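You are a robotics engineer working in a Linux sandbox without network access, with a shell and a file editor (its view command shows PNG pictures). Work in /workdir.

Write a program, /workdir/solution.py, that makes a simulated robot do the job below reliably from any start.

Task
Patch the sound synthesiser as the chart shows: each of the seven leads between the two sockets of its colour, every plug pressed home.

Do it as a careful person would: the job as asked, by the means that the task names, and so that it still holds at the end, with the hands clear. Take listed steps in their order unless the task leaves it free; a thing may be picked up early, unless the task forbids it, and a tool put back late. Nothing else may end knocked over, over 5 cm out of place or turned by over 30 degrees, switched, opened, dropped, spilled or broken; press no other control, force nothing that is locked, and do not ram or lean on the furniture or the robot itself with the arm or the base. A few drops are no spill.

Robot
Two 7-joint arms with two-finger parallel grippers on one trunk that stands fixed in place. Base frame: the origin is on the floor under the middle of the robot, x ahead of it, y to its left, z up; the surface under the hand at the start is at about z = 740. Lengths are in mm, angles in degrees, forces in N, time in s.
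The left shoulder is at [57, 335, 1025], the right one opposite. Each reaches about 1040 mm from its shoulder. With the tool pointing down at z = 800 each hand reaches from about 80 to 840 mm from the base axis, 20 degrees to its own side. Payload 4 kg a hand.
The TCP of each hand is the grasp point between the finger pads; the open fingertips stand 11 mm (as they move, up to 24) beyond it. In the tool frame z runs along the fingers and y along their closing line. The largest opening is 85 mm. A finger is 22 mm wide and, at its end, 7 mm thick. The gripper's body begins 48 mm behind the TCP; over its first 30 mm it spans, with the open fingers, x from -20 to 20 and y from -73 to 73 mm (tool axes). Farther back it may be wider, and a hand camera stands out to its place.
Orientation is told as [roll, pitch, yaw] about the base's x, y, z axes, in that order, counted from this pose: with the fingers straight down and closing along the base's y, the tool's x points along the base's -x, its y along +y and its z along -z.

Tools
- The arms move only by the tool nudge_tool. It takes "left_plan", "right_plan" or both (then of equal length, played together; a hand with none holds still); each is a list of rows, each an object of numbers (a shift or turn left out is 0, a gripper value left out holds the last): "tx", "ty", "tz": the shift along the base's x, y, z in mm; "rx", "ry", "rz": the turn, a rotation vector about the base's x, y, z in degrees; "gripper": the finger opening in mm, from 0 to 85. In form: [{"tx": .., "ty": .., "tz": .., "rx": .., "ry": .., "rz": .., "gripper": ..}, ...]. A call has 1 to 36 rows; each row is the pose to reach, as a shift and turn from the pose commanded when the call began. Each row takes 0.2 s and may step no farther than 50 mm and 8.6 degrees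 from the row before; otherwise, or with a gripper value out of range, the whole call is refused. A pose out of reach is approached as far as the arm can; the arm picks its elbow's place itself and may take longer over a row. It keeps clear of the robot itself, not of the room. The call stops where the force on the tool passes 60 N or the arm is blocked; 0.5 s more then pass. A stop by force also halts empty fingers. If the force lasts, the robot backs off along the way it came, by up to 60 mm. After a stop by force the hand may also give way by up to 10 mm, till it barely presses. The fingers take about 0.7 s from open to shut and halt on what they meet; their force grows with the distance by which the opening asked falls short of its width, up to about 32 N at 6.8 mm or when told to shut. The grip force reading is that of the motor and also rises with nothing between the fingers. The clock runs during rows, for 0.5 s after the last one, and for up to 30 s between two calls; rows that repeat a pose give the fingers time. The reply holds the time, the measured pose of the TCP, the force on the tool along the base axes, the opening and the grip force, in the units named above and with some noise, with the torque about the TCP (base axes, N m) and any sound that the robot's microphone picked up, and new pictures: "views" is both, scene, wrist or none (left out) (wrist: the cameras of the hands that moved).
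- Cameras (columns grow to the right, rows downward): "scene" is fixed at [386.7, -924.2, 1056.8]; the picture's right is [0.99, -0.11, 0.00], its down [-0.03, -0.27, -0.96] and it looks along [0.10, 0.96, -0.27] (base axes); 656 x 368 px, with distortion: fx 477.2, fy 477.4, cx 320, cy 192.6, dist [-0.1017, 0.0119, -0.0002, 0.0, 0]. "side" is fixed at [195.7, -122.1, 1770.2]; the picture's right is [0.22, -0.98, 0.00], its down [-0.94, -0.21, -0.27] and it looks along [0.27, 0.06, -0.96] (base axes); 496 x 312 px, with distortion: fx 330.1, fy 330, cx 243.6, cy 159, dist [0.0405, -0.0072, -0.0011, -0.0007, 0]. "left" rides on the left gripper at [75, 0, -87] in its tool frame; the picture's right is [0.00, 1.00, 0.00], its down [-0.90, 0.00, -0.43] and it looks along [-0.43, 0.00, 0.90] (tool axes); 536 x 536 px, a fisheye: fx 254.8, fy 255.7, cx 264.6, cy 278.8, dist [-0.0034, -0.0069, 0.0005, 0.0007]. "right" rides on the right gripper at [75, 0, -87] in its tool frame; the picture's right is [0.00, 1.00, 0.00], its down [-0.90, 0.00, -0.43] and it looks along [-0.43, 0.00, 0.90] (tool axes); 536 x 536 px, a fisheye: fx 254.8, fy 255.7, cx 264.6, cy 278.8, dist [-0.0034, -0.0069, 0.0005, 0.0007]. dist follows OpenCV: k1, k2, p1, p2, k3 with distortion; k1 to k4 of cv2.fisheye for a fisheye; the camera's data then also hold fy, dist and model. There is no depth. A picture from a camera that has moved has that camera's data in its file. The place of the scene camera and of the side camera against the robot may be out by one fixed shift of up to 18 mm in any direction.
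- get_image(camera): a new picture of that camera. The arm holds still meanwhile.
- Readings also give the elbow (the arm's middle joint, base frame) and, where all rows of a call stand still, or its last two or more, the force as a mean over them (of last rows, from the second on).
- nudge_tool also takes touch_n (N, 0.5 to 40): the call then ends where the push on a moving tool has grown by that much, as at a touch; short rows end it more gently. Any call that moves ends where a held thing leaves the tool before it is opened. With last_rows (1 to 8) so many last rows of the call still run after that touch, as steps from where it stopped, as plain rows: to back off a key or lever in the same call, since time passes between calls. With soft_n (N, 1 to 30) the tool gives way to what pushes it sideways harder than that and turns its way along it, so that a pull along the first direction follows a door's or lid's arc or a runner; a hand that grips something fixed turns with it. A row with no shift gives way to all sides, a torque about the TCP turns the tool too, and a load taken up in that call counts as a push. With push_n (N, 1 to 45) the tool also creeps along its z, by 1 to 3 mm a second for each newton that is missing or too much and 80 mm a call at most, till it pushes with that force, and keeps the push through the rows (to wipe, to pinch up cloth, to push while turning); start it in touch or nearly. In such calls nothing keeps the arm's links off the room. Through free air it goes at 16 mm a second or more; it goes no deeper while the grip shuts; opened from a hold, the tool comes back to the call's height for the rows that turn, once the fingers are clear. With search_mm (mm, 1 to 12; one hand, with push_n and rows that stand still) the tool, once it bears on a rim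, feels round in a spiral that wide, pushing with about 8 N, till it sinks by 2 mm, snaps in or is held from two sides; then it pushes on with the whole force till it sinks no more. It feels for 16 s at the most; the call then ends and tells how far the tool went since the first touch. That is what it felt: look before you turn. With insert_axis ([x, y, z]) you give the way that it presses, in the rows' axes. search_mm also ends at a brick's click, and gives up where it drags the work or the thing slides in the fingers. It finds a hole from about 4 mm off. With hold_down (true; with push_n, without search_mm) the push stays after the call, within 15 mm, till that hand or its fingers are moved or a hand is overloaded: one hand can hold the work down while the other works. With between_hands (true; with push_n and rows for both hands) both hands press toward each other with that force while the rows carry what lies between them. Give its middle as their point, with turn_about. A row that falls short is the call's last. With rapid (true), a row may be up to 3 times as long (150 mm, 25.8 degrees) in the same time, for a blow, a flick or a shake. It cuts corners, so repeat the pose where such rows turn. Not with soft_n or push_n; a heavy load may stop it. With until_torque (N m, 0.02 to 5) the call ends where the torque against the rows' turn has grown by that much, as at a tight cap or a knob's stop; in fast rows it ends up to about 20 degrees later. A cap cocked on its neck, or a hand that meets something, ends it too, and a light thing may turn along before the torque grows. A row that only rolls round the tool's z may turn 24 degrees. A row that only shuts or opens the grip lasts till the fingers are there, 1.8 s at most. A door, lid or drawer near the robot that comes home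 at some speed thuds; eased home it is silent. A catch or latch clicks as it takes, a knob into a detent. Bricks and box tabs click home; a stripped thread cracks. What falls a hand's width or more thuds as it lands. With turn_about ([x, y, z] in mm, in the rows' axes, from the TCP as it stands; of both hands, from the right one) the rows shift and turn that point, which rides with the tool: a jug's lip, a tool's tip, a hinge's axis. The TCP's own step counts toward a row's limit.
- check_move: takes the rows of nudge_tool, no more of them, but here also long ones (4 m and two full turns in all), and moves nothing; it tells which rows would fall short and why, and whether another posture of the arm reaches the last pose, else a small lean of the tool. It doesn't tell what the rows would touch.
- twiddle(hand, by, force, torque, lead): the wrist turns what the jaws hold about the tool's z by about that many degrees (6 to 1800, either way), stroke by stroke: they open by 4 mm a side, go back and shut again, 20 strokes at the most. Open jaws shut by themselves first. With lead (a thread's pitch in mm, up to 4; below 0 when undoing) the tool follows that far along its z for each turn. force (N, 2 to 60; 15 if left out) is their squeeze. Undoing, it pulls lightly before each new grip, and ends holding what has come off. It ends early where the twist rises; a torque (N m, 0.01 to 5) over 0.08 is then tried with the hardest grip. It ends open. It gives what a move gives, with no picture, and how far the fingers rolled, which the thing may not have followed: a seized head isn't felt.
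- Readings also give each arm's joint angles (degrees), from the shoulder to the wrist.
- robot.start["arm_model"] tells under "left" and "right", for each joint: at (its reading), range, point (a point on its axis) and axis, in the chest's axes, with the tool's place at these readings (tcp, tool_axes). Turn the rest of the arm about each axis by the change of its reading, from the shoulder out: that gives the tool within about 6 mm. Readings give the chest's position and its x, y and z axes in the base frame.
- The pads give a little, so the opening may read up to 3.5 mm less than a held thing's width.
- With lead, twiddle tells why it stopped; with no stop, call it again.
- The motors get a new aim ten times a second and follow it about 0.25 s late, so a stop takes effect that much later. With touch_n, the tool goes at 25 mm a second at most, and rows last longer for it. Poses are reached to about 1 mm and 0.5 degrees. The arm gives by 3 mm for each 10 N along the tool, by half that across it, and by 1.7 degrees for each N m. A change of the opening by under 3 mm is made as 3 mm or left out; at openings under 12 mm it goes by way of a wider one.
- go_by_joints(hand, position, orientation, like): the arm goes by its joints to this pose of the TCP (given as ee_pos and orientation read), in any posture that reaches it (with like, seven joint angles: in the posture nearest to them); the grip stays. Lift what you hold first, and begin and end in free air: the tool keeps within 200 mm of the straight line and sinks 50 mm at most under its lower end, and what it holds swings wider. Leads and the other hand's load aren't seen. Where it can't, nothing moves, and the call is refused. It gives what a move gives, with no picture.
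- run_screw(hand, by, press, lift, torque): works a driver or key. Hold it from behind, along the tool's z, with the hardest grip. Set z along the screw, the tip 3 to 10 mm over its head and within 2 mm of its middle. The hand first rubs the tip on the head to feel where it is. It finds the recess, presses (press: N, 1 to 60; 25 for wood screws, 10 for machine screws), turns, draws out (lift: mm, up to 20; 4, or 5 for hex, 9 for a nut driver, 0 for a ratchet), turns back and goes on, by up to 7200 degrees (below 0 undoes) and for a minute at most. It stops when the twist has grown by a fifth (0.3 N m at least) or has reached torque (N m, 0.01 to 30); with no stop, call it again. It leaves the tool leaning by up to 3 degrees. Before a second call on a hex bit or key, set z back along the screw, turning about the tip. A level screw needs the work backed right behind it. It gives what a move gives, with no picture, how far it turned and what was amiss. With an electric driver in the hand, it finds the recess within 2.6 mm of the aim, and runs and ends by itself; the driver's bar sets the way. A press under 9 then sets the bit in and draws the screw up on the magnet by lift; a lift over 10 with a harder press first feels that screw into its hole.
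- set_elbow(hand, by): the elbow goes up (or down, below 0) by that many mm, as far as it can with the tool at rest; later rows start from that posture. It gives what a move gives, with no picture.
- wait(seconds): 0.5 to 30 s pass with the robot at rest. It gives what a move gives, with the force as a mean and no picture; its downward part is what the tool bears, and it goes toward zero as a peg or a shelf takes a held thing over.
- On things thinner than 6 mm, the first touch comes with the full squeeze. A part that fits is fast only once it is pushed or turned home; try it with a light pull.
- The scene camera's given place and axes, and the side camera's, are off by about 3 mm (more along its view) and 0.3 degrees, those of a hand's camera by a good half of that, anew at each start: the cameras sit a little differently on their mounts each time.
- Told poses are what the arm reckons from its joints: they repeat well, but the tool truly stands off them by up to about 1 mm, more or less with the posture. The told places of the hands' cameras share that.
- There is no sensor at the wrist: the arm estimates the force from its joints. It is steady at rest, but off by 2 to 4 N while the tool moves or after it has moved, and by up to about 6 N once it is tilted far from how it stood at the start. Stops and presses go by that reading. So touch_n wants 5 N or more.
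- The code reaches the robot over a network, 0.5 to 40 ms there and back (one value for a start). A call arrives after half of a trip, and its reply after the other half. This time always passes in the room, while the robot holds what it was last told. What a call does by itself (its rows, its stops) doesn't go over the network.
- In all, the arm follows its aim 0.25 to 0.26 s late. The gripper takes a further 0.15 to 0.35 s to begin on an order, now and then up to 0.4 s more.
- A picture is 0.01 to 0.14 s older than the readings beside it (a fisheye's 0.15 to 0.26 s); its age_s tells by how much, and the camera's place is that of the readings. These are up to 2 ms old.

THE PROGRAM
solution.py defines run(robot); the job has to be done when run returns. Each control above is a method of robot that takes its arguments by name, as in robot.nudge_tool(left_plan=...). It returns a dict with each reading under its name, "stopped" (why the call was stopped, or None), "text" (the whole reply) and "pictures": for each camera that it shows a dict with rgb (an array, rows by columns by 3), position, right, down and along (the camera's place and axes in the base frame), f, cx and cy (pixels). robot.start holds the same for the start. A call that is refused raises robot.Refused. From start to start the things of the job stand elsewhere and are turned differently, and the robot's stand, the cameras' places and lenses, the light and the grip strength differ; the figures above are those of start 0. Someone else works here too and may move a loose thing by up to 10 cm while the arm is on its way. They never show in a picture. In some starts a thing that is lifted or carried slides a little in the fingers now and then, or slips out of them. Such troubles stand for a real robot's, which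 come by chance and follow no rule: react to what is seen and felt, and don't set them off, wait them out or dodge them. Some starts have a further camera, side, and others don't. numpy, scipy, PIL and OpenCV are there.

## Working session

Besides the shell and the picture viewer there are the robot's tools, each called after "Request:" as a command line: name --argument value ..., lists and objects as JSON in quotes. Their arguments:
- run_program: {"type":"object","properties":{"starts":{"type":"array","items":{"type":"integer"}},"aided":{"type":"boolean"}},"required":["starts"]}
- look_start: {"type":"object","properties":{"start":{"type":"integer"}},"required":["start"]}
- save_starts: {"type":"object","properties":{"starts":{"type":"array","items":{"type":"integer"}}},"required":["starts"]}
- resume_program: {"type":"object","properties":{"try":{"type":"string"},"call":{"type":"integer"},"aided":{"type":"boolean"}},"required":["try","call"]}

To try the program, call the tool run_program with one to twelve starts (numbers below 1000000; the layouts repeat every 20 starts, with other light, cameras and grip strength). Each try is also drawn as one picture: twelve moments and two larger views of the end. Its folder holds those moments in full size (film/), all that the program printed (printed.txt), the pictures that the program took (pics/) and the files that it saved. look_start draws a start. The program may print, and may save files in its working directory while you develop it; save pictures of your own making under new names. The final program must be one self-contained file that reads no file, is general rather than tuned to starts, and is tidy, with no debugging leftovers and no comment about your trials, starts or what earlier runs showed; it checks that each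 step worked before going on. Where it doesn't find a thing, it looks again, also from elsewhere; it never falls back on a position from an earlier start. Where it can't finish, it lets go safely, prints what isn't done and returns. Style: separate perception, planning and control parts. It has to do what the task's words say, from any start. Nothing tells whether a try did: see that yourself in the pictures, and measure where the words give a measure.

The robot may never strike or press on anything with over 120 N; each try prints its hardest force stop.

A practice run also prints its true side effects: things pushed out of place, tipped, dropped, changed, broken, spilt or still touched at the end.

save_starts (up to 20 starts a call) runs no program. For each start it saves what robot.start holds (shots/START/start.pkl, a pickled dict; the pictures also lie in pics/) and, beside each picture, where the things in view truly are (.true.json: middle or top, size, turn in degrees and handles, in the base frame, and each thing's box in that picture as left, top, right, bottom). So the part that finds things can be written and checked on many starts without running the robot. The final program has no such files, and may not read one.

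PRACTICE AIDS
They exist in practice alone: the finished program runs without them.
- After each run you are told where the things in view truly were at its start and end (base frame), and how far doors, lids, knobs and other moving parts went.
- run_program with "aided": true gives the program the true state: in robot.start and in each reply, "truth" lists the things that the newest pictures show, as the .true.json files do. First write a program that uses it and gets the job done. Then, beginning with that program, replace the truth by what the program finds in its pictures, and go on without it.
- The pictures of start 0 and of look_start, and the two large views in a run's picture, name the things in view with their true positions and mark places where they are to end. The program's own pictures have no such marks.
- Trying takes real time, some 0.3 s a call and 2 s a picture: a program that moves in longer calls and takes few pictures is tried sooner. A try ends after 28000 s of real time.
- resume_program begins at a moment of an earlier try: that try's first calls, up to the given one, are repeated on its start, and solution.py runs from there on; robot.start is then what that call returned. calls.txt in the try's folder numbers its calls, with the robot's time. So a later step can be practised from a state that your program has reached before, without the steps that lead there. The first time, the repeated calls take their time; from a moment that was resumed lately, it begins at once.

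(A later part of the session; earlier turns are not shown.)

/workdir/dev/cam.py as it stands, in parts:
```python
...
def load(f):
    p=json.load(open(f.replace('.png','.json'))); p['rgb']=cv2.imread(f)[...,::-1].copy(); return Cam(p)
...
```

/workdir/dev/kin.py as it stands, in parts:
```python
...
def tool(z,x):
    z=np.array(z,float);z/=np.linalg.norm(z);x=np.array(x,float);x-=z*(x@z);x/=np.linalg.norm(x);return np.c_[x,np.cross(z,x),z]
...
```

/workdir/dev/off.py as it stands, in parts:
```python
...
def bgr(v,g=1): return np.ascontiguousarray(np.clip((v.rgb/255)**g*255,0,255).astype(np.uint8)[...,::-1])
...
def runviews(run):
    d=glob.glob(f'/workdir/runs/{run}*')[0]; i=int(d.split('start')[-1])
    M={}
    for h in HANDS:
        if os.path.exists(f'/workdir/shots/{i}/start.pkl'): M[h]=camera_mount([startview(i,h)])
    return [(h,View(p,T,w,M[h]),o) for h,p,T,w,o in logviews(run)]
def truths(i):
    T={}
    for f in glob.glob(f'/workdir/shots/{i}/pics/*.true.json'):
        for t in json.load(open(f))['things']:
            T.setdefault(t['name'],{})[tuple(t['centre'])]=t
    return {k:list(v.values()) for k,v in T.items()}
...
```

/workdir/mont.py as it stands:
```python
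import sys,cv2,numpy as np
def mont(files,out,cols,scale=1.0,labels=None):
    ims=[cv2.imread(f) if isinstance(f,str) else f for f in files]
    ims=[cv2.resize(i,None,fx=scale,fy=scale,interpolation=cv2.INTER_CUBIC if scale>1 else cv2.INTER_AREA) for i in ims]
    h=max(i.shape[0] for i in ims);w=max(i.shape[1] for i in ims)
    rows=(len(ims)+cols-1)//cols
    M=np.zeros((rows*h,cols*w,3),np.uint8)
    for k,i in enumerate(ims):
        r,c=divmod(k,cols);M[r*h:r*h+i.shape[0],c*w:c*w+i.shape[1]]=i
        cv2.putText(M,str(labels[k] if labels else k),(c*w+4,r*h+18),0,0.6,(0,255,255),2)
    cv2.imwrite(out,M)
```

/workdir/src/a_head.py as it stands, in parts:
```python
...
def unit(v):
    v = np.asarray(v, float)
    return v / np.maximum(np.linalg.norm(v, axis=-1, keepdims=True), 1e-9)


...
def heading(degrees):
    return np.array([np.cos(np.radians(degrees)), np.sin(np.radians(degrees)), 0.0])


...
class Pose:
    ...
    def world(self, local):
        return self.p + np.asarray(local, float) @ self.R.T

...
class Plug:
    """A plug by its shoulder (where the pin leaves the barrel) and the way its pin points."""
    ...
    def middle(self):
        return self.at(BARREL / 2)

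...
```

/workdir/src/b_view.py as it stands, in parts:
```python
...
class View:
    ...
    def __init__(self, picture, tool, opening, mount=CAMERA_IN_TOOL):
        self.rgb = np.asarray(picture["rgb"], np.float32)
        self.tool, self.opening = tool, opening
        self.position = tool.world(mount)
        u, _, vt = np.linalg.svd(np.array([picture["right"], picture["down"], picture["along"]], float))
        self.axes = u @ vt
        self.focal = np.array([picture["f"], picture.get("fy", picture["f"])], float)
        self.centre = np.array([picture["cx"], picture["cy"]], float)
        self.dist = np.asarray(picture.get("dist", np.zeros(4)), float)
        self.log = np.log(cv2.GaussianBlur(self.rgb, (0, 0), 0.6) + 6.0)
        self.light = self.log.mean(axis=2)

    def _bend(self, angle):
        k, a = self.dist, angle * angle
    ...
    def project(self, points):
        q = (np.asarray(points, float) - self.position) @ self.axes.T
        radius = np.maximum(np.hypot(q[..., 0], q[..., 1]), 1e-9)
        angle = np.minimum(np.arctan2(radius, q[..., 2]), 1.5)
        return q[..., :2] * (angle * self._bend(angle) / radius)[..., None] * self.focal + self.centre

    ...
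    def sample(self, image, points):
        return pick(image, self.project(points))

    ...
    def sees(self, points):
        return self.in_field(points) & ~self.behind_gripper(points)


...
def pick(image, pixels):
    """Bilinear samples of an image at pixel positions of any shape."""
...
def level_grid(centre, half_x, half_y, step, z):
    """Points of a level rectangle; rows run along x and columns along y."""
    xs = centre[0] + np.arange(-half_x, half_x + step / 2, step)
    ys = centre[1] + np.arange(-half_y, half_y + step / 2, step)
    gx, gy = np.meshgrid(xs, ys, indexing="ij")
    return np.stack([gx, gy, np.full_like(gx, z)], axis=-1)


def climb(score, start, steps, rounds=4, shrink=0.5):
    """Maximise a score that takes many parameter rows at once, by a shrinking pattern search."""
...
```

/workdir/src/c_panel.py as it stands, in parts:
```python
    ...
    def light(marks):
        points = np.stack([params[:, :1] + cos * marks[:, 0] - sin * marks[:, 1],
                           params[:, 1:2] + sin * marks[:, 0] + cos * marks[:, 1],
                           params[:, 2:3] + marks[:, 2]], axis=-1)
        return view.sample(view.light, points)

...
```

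Request:
run_program --starts '[0]'

```text
start 0: the program ran to its end; ended at 3 s after 96 calls; force stops 0; side effects: none; picture: runs/011_start0/film.png
truly, at the start (base frame, mm): red patch lead middle [713.0, 309.0, 742.0]; red plug middle [663.0, 217.0, 746.0], turned 163.0 degrees; red plug middle [703.0, 205.0, 746.0], turned -17.0 degrees; yellow patch lead middle [485.0, -284.0, 742.0]; yellow plug middle [406.0, -216.0, 746.0], turned -142.0 degrees; yellow plug middle [439.0, -191.0, 746.0], turned -142.0 degrees; green patch lead middle [504.0, 291.0, 742.0]; green plug middle [437.0, 211.0, 746.0], turned -28.0 degrees; green plug middle [474.0, 191.0, 746.0], turned -29.0 degrees; blue patch lead middle [586.0, -404.0, 742.0]; blue plug middle [597.0, -300.0, 746.0], turned -18.0 degrees; blue plug middle [637.0, -313.0, 746.0], turned -18.0 degrees; orange patch lead middle [368.0, -31.0, 742.0]; orange plug middle [386.0, 72.0, 746.0], turned -22.0 degrees; orange plug middle [425.0, 56.0, 746.0], turned -22.0 degrees; purple patch lead middle [587.0, 324.0, 742.0]
truly, at the end (base frame, mm): red patch lead middle [713.0, 309.0, 742.0]; red plug middle [663.0, 217.0, 746.0], turned 163.0 degrees; red plug middle [703.0, 205.0, 746.0], turned -17.0 degrees; yellow patch lead middle [485.0, -284.0, 742.0]; yellow plug middle [406.0, -216.0, 746.0], turned -142.0 degrees; yellow plug middle [439.0, -191.0, 746.0], turned -142.0 degrees; green patch lead middle [504.0, 291.0, 742.0]; green plug middle [437.0, 211.0, 746.0], turned -28.0 degrees; green plug middle [474.0, 191.0, 746.0], turned -29.0 degrees; blue patch lead middle [586.0, -404.0, 742.0]; blue plug middle [597.0, -300.0, 746.0], turned -18.0 degrees; blue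 plug middle [637.0, -313.0, 746.0], turned -18.0 degrees; orange patch lead middle [368.0, -31.0, 742.0]; orange plug middle [386.0, 72.0, 746.0], turned -22.0 degrees; orange plug middle [425.0, 56.0, 746.0], turned -22.0 degrees; purple patch lead middle [587.0, 324.0, 742.0]
every row is in reach
left 240 30 o o o X X X
left 240 250 o o o o X X
left 330 30 o o o o X X
left 330 250 o o o o o X
left 450 30 o o o o o o
left 450 250 o o o o o o
left 700 30 X X X X X o
left 700 250 X X X X o o
right 240 30 o o o X X X
right 240 250 o o o o X X
right 330 30 o o o o X X
right 330 250 o o o o o X
right 450 30 o o o o o o
right 450 250 o o o o o o
right 700 30 X X X X X o
right 700 250 X X X X o o
```

```bash
cd /workdir; cat $(ls -d runs/* | tail -1)/printed.txt | cut -c1-600
```

```text
every row is in reach
left 240 30 o o o X X X
left 240 250 o o o o X X
left 330 30 o o o o X X
left 330 250 o o o o o X
left 450 30 o o o o o o
left 450 250 o o o o o o
left 700 30 X X X X X o
left 700 250 X X X X o o
right 240 30 o o o X X X
right 240 250 o o o o X X
right 330 30 o o o o X X
right 330 250 o o o o o X
right 450 30 o o o o o o
right 450 250 o o o o o o
right 700 30 X X X X X o
right 700 250 X X X X o o
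```

```bash
cd /workdir; cat > t.py <<'E'
exec(open('dev/off.py').read())
ims=[]
for r in (1,2,4,5,7,8):
    V=runviews(f'007_start{r}'); ims.append(bgr(V[4][1])[::-1,::-1].copy())
mont(ims,'v/a.png',3,1)
E
python3 t.py; python3 -c "
import json;print([(t['name'],t.get('centre')) for t in json.load(open('/workdir/shots/0/pics/000_scene.true.json'))['things']])"
```

```text
[('red patch lead', [713.0, 309.0, 742.0]), ('red plug', [663.0, 217.0, 746.0]), ('red plug', [703.0, 205.0, 746.0]), ('yellow patch lead', [485.0, -284.0, 742.0]), ('yellow plug', [406.0, -216.0, 746.0]), ('yellow plug', [439.0, -191.0, 746.0]), ('green patch lead', [504.0, 291.0, 742.0]), ('green plug', [437.0, 211.0, 746.0]), ('green plug', [474.0, 191.0, 746.0]), ('blue patch lead', [586.0, -404.0, 742.0]), ('blue plug', [597.0, -300.0, 746.0]), ('blue plug', [637.0, -313.0, 746.0]), ('orange patch lead', [368.0, -31.0, 742.0]), ('orange plug', [386.0, 72.0, 746.0]), ('orange plug', [425.0, 56.0, 746.0]), ('purple patch lead', [587.0, 324.0, 742.0])]
```

View /workdir/v/a.png

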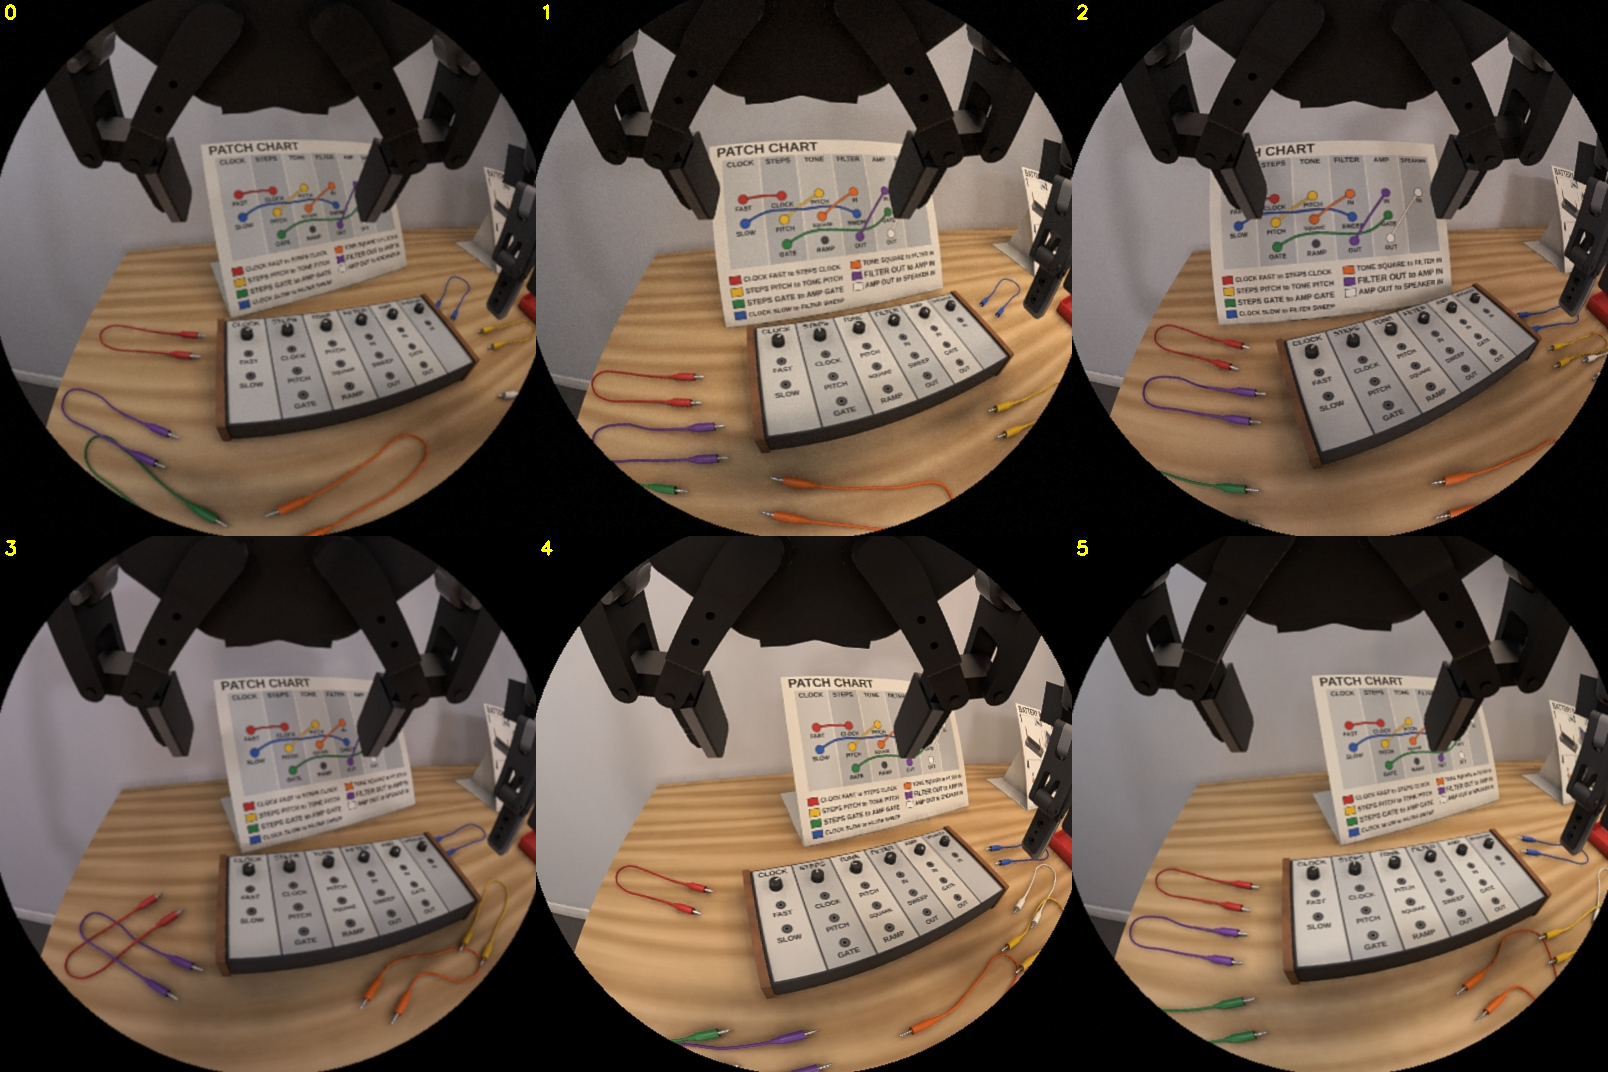

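```bash
cd /workdir; cat > t.py <<'E'
exec(open('dev/off.py').read())
# corners in the flipped pictures: (view index, {corner: px})
D={1:dict(TL=(201,143),BL=(232,319),BR=(407,267)),2:dict(TL=(709-536,142),BL=(726-536,326),BR=(942-536,286)),4:dict(TR=(1436-1072,141),BL=(1217-1072,325),BR=(1452-1072,286)),
   7:dict(TL=(781-536,677-536),TR=(947-536,678-536),BL=(805-536,846-536),BR=(970-536,805-536)),8:dict(TL=(1312-1072,677-536),BL=(1338-1072,846-536),BR=(1503-1072,798-536)),5:dict(TL=(214,680-536),BL=(243,853-536),BR=(416,807-536))}
V={r:runviews(f'007_start{r}')[4][1] for r in D}
def frame(x,y,yaw,tilt,z0=741):
    up=np.sin(np.radians(tilt))*heading(yaw)+np.cos(np.radians(tilt))*Z; right=heading(yaw-90)
    return Pose(np.array([x,y,z0]),np.c_[right,up,np.cross(right,up)])
def res(p):
    W,H,tilt=p[:3]; out=[]
    for k,r in enumerate(D):
        F=frame(*p[3+3*k:6+3*k],tilt)
        for c,uv in D[r].items():
            q=[W/2*(1 if c[1]=='R' else -1),H*(c[0]=='T'),0]; out+=list(V[r].project(F.world(q))-(535-np.array(uv)))
    return out
s=optimize.least_squares(res,[330,250,25]+[700,-50,0]*6); print(s.x,np.abs(s.fun).max())
ims=[]
for k,r in enumerate(D):
    F=frame(*s.x[3+3*k:6+3*k],s.x[2]); u,v=np.meshgrid(np.arange(-200,200,.7),np.arange(280,-10,-.7)); 
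    ims.append(V[r].sample(V[r].rgb,F.world(np.stack([u,v,0*u],-1)))[...,::-1].astype(np.uint8).copy())
    for a in range(-200,200,50): cv2.line(ims[-1],(int((a+200)/.7),0),(int((a+200)/.7),8),(0,0,255))
    for a in range(0,280,50): cv2.line(ims[-1],(0,int((280-a)/.7)),(8,int((280-a)/.7)),(0,0,255))
mont(ims,'v/a.png',3,1)
E
python3 t.py
```

```text
[ 432.31  302.24   27.87  642.39 -148.97   12.56  767.36  -46.89    3.6   647.37   19.84    2.93  729.51  -86.39    8.64  719.38 -115.33    9.55  689.55 -183.25    9.74] 6.454158460228996
```

View /workdir/v/a.png

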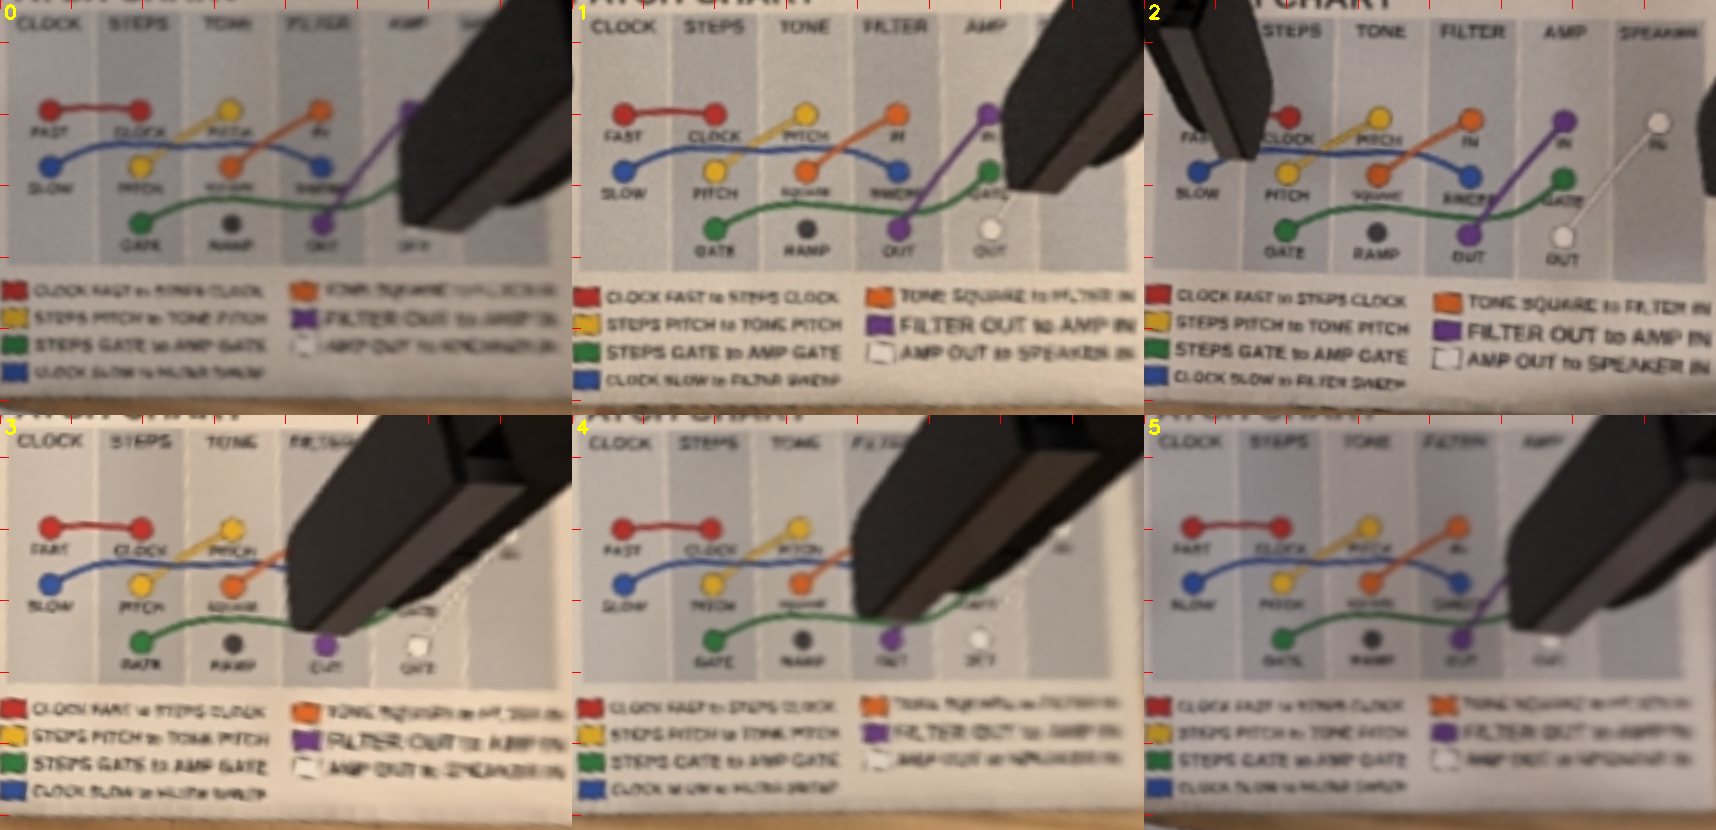

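```bash
cd /workdir; cat > t.py <<'E'
exec(open('dev/off.py').read())
V=runviews('008_start0'); print([(h,v.tool.p) for h,v,o in V])
T=truths(0)
ims=[]
def rect(v,c,a,lift=1.6):
    d=unit(c-v.position); n=unit(np.cross(a,d)); t,w=np.meshgrid(np.arange(-32,45,.125),np.arange(-14,14,.125))
    im=v.sample(v.rgb,c-t[...,None]*a+w[...,None]*n); im=np.clip(im*lift,0,255).astype(np.uint8)[...,::-1].copy()
    for k in range(-30,45,5): cv2.line(im,(int((k+32)*8),0),(int((k+32)*8),14 if k%10==0 else 7),(0,0,255))
    return im
ims.append(rect(V[2][1],np.array([425,56,745.5]),heading(68)))
ims.append(rect(V[5][1],np.array([439,-191,745.5]),heading(128)))
ims.append(rect(V[7][1],np.array([474,191,745.5]),heading(-119)))
ims.append(rect(V[1][1],np.array([563,67,800]),-Z,2.5))
ims.append(rect(V[0][1],np.array([564,67,800]),-Z,2.5))
ims.append(rect(V[3][1],np.array([561,-96,814]),-Z,2.5))
ims.append(rect(V[3][1],np.array([563,67,800]),-Z,2.5))
ims.append(rect(V[5][1],np.array([561,-94,800]),-Z,2.5))
ims.append(rect(V[2][1],np.array([563,67,800]),-Z,2.5))
mont(ims,'v/a.png',3,1)
E
python3 t.py
```

```text
[('left', array([550.2,  70.7, 821.1])), ('left', array([550.1,  70.7, 821.2])), ('left', array([520.7,  77.4, 852.7])), ('right', array([ 543.5, -100. ,  832.1])), ('right', array([543.4, -97.9, 820.1])), ('right', array([ 515.8, -108.1,  854.2])), ('right', array([ 475.9, -112.4,  914.4])), ('left', array([482.7, 207.1, 918.9]))]
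```

View /workdir/v/a.png

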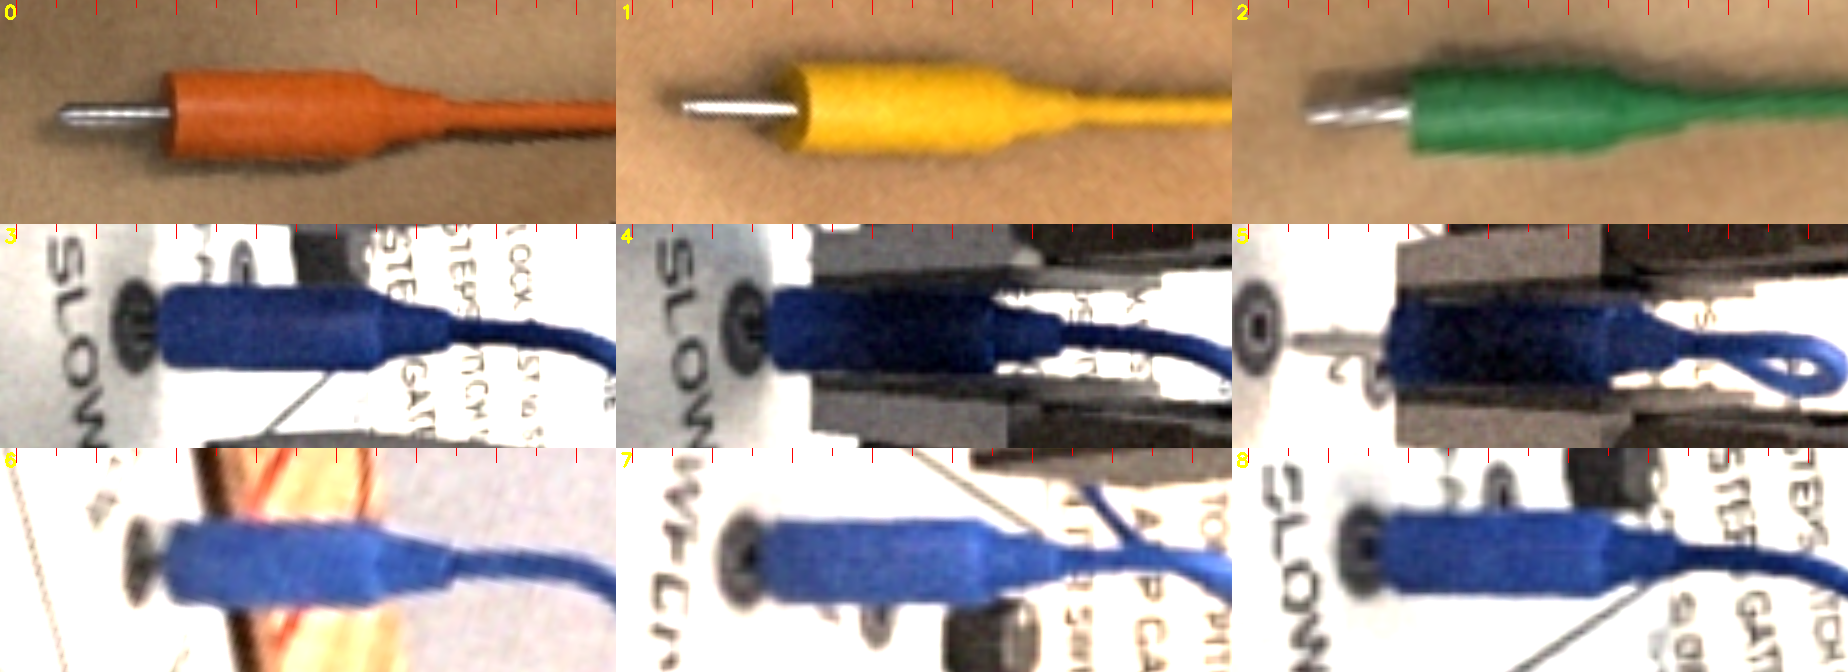

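```bash
cd /workdir; python3 - <<'E'
s=open('src/b_view.py').read()
s=s.replace('''        self.light = self.log.mean(axis=2)
''','''        self.light = self.log.mean(axis=2)
        self.maps = {}
''')
open('src/b_view.py','w').write(s)
E
cat > src/d_colour.py <<'E'


# ======================================================================================
# Perception: colours
# ======================================================================================

# Tints are (log red - log green, log blue - log green), counted from the table's wood.
WOOD_TINT = np.array([0.255, -0.335], np.float32)
TINTS = {"red": (0.68, 0.18), "yellow": (0.01, -0.69), "orange": (0.47, -0.39), "blue": (-0.42, 0.80),
         "purple": (0.10, 0.95), "green": (-0.76, -0.13), "white": (-0.16, 0.22)}
BACKGROUND_TINTS = [(0.0, 0.0), (0.08, -0.08)]


def tint_map(view):
    """Each pixel's tint, with the picture's colour cast taken out by way of the wood."""
    if "tint" not in view.maps:
        tint = view.log[..., ::2] - view.log[..., 1:2]
        lit = tint[::3, ::3][view.light[::3, ::3] > np.log(45.0)]
        wood = WOOD_TINT
        for _ in range(6):
            near = lit[np.linalg.norm(lit - wood, axis=1) < 0.13]
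            wood = near.mean(axis=0) if len(near) > 300 else wood
        view.maps["tint"] = tint - wood
    return view.maps["tint"]


def likeness(view, colour):
    """From 0 to 1 for each pixel: how much more it looks like this colour than like any other."""
    if colour not in view.maps:
        tint, own = tint_map(view), np.array(TINTS[colour], np.float32)
        rivals = np.array(BACKGROUND_TINTS + [t for name, t in TINTS.items() if name != colour], np.float32)
        ways = (own - rivals) / ((own - rivals) ** 2).sum(axis=1, keepdims=True)
        margin = (tint @ ways.T - (ways * (own + rivals) / 2).sum(axis=1)).min(axis=2)
        result = np.clip(0.5 + 1.5 * margin, 0.0, 1.0)
        if colour == "white":
            usual = np.percentile(view.light[100:-100:3, 100:-100:3], 70)
            result *= np.clip(1.0 + (view.light - usual + 0.45) / 0.35, 0.0, 1.0)
        view.maps[colour] = result.astype(np.float32)
    return view.maps[colour]
E
cat > src/e_plugs.py <<'E'


# ======================================================================================
# Perception: plugs
# ======================================================================================

def _outline():
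    """Points of a plug's outline: distance behind the shoulder, radius, angle round the axis."""
    flanks = [(t, BARREL_RADIUS) for t in (1.5, 6.0, 10.5, 15.0, 19.5, 23.5)] + [(29.0, 3.5), (33.0, 2.6)]
    return np.array([(t, r, side) for t, r in flanks for side in (-1.0, 1.0)])


OUTLINE = _outline()
RIM_ANGLES = np.radians([38.0, 58.0, 122.0, 142.0])
STEP_ANGLES = np.radians([28.0, 152.0])


def outline_match(view, colour, shoulders, axes, blur=1.2):
    """How well plugs at these places (one a row) match the picture; about 1 for a clear match."""
    sight = shoulders - BARREL / 2 * axes - view.position
    reach = np.linalg.norm(sight, axis=1, keepdims=True)
    sight = sight / reach
    across = unit(np.cross(axes, sight))
    lengthwise = np.cross(sight, across)
    depthwise = np.cross(across, axes) * np.where((axes * sight).sum(axis=1, keepdims=True) > 0, -1.0, 1.0)
    shoulders, axes, across, lengthwise, depthwise = (v[:, None] for v in (shoulders, axes, across, lengthwise, depthwise))
    gap = (blur * reach / view.focal[0])[:, None]

    def rim(angles, way):
        return BARREL_RADIUS * (np.cos(angles)[:, None] * across + way * np.sin(angles)[:, None] * depthwise)

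    behind, radius, side = (OUTLINE[:, k, None] for k in range(3))
    edges = np.concatenate([shoulders - behind * axes + radius * side * across,
                            shoulders + rim(RIM_ANGLES, 1.0),
                            shoulders - (BARREL - 0.5) * axes + rim(STEP_ANGLES, -1.0)], axis=1)
    outward = np.concatenate([side * across,
                              np.repeat(lengthwise, len(RIM_ANGLES), axis=1),
                              unit(np.sign(np.cos(STEP_ANGLES))[:, None] * across - lengthwise)], axis=1)
    weights = np.r_[np.ones(len(OUTLINE)), np.full(len(RIM_ANGLES), 1.5), np.ones(len(STEP_ANGLES))]
    inner, outer = view.project(edges - gap * outward), view.project(edges + gap * outward)
    like = likeness(view, colour)
    coloured = pick(like, inner) - pick(like, outer)
    sharp = np.tanh(np.linalg.norm(pick(view.log, inner) - pick(view.log, outer), axis=-1) / 0.6)
    filled = view.sample(like, shoulders - np.array([[3.0], [9.0], [15.0], [21.0], [28.0], [35.0]]) * axes)

    pin = shoulders + np.array([[5.0], [8.0], [11.0]]) * axes
    metal = view.sample(view.log, pin)
    pin_shows = np.minimum(*[np.linalg.norm(metal - view.sample(view.log, pin + s * (PIN_RADIUS + 1.5 * gap) * across), axis=-1)
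                             for s in (-1.0, 1.0)])
    beside_pin = view.sample(like, np.concatenate([pin + s * 4.0 * across for s in (-1.0, 1.0)], axis=1))
    return ((0.45 * coloured + 0.3 * sharp) @ weights / weights.sum() + 0.3 * filled.mean(axis=1)
            + 0.08 * np.tanh(pin_shows / 0.4).mean(axis=1) - 0.15 * beside_pin.mean(axis=1))


def blobs(view, colour, points, size, count):
    """Indices into a grid of points where the colour is thickest, the thickest first."""
    like = view.sample(likeness(view, colour), points) * view.sees(points)
    thick = cv2.GaussianBlur(like, (0, 0), 0.6 * size) - cv2.GaussianBlur(like, (0, 0), 2.2 * size)
    peaks = np.argwhere((thick == ndimage.maximum_filter(thick, int(3 * size) | 1)) & (thick > 0.1))
    return [tuple(index) for index in peaks[np.argsort(-thick[tuple(peaks.T)])][:count]]


def _lying(params):
    """Shoulders and axes of plugs on the table, for rows of (x, y, yaw) of the barrel's middle."""
    yaw = np.radians(params[:, 2])
    axes = np.stack([np.cos(yaw), np.sin(yaw), np.zeros_like(yaw)], axis=1)
    middles = np.c_[params[:, :2], np.full(len(params), TABLE_Z + BARREL_RADIUS)]
    return middles + BARREL / 2 * axes, axes


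def lying_plugs(view, colour, around, reach):
    """Plugs of a colour that lie on the table near a point, the clearest first."""
    step = 2.0
    grid = level_grid(around, reach, reach, step, TABLE_Z + BARREL_RADIUS)
    nudges = np.array([(along * heading(yaw)[0], along * heading(yaw)[1], yaw)
                       for yaw in range(0, 360, 12) for along in (-6, -3, 0, 3, 6, 9)], float)
    found = []
    for index in blobs(view, colour, grid, BARREL_RADIUS / step, 14):
        trials = np.r_[grid[index][:2], 0.0] + nudges
        rough = outline_match(view, colour, *_lying(trials), blur=2.0)
        fits = []
        for half in (trials[:, 2] < 180, trials[:, 2] >= 180):
            start = trials[half][np.argmax(rough[half])]
            fits.append(climb(lambda params: outline_match(view, colour, *_lying(params)), start, [1.5, 1.5, 5.0], rounds=3))
        best, score = max(fits, key=lambda fit: fit[1])
        shoulders, axes = _lying(best[None])
        found.append(Plug(shoulders[0], axes[0], score))
    found.sort(key=lambda plug: -plug.score)
    return [plug for k, plug in enumerate(found)
            if all(np.linalg.norm(plug.middle - better.middle) > 10.0 for better in found[:k])]
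E
cat > t.py <<'E'
exec(open('dev/off.py').read())
S={}
for r in (1,2,4,5,7,8):
    V=runviews(f'007_start{r}'); T=truths(r)
    for k in (0,1,5):
        h,v,o=V[k]; t0=time.time(); line=[]
        for c in TINTS:
            F=lying_plugs(v,c,v.position-[60,0,0],260); tr=[np.array(t['centre']) for t in T.get(c+' plug',[])]
            s=''
            for p in F[:3]:
                if p.score<0.4: continue
                e=min([np.linalg.norm((p.at(10)-t)[:2]) for t in tr]+[99]); s+=f' {p.score:.2f}/{e:.0f}'
                if p.score>0.7: S.setdefault(c,[]).append(v.sample(tint_map(v),np.array([p.at(a) for a in (6,13,20)])).mean(0))
            if s: line.append(c+s)
        print(r,k,round(time.time()-t0,1),' | '.join(line))
for c in S: print(c,np.mean(S[c],0),np.std(S[c],0),len(S[c]))
E
python3 t.py
```

```text
1 0 0.7 yellow 0.50/99 0.49/99 0.46/99 | orange 0.93/3 0.90/3 0.46/38 | purple 0.91/99 0.85/99 | green 0.89/1 0.88/1 | white 0.71/99 0.66/99 0.50/99
1 1 0.6 red 0.72/99 0.66/99 0.65/99 | yellow 0.98/2 0.96/3 0.50/99 | orange 0.43/99 | blue 0.97/2 | white 0.96/99 0.94/99 0.68/99
1 5 0.6 yellow 1.03/2 1.00/1 0.58/38 | orange 0.88/2 0.85/1 0.42/99 | white 1.04/99 1.00/99 0.75/99
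2 0 0.9 red 1.00/1 0.96/1 0.44/71 | yellow 0.44/99 0.42/99 0.41/99 | orange 0.96/2 0.93/2 0.66/21 | purple 0.95/99 0.93/99 0.44/99 | green 0.99/0 0.97/0 0.46/99 | white 0.75/99 0.73/99 0.59/99
2 1 0.6 red 0.70/99 0.69/99 0.68/99 | yellow 0.99/0 0.97/1 0.52/39 | blue 0.97/1 | white 0.94/99 0.93/99 0.74/99
2 5 0.6 yellow 0.99/1 0.98/0 0.58/99 | orange 0.94/1 0.92/1 0.67/20 | white 1.02/99 1.01/99 0.77/99
4 0 0.8 red 0.97/2 | yellow 0.45/99 0.45/99 0.43/99 | purple 0.96/99 0.95/99 0.44/99 | green 0.97/1 0.95/1 0.45/39 | white 0.74/99 0.67/99 0.54/99
4 1 0.7 red 0.70/99 0.65/99 0.56/99 | yellow 0.95/3 0.94/3 0.46/99 | blue 0.95/3 0.93/4 0.40/41 | white 0.88/99 0.88/99 0.72/99
4 5 0.6 yellow 0.95/3 0.93/4 0.57/33 | orange 0.85/2 0.83/2 0.44/73 | blue 0.55/17 | white 1.03/99 0.95/99 0.78/99
5 0 0.7 red 0.91/1 0.89/2 0.45/51 | yellow 0.40/99 | purple 0.88/99 0.88/99 0.40/99 | green 0.92/1 0.91/0 0.40/39 | white 0.71/99 0.64/99 0.57/99
5 1 0.7 red 0.74/99 0.68/99 0.58/99 | yellow 0.93/1 0.92/1 0.43/72 | orange 0.48/27 0.40/99 | blue 0.90/2 | white 0.93/99 0.89/99 0.71/99
5 5 0.6 yellow 0.99/0 0.97/1 0.50/74 | orange 0.93/1 0.92/1 0.42/81 | white 1.02/99 0.95/99 0.76/99
7 0 0.8 red 0.97/1 | yellow 0.40/99 | purple 0.95/99 0.93/99 0.42/99 | green 0.97/1 0.97/2 0.48/49 | white 0.75/99 0.69/99 0.65/99
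7 1 0.7 red 0.72/99 0.62/99 0.62/99 | yellow 0.95/2 0.93/3 0.54/31 | blue 0.94/2 | white 0.94/99 0.85/99 0.70/99
7 5 0.6 yellow 0.94/3 0.94/3 0.55/99 | orange 0.87/2 0.86/3 0.44/86 | blue 0.93/3 | purple 0.91/99 0.90/99 | white 0.96/99 0.95/99 0.77/99
8 0 0.7 red 0.97/2 | yellow 0.43/99 0.43/99 0.41/99 | purple 0.91/99 0.87/99 0.43/99 | green 0.94/2 0.93/2 0.41/40 | white 0.72/99 0.69/99 0.63/99
8 1 0.8 red 0.71/99 0.65/99 0.53/99 | yellow 0.99/2 0.98/2 0.49/43 | orange 1.00/3 0.96/3 0.47/41 | blue 0.98/1 | white 0.99/99 0.88/99 0.71/99
8 5 0.7 yellow 1.01/0 1.01/1 0.62/99 | orange 1.01/1 0.99/1 0.50/99 | blue 0.61/18 | white 0.97/99 0.92/99 0.78/99
orange [ 0.43 -0.29] [0.03 0.08] 18
purple [0.14 0.88] [0.01 0.03] 14
green [-0.76 -0.11] [0.03 0.01] 12
white [-0.18  0.27] [0.02 0.02] 41
red [0.74 0.21] [0.06 0.06] 12
yellow [ 0.01 -0.76] [0.01 0.11] 24
blue [-0.51  0.84] [0.02 0.02] 8
```

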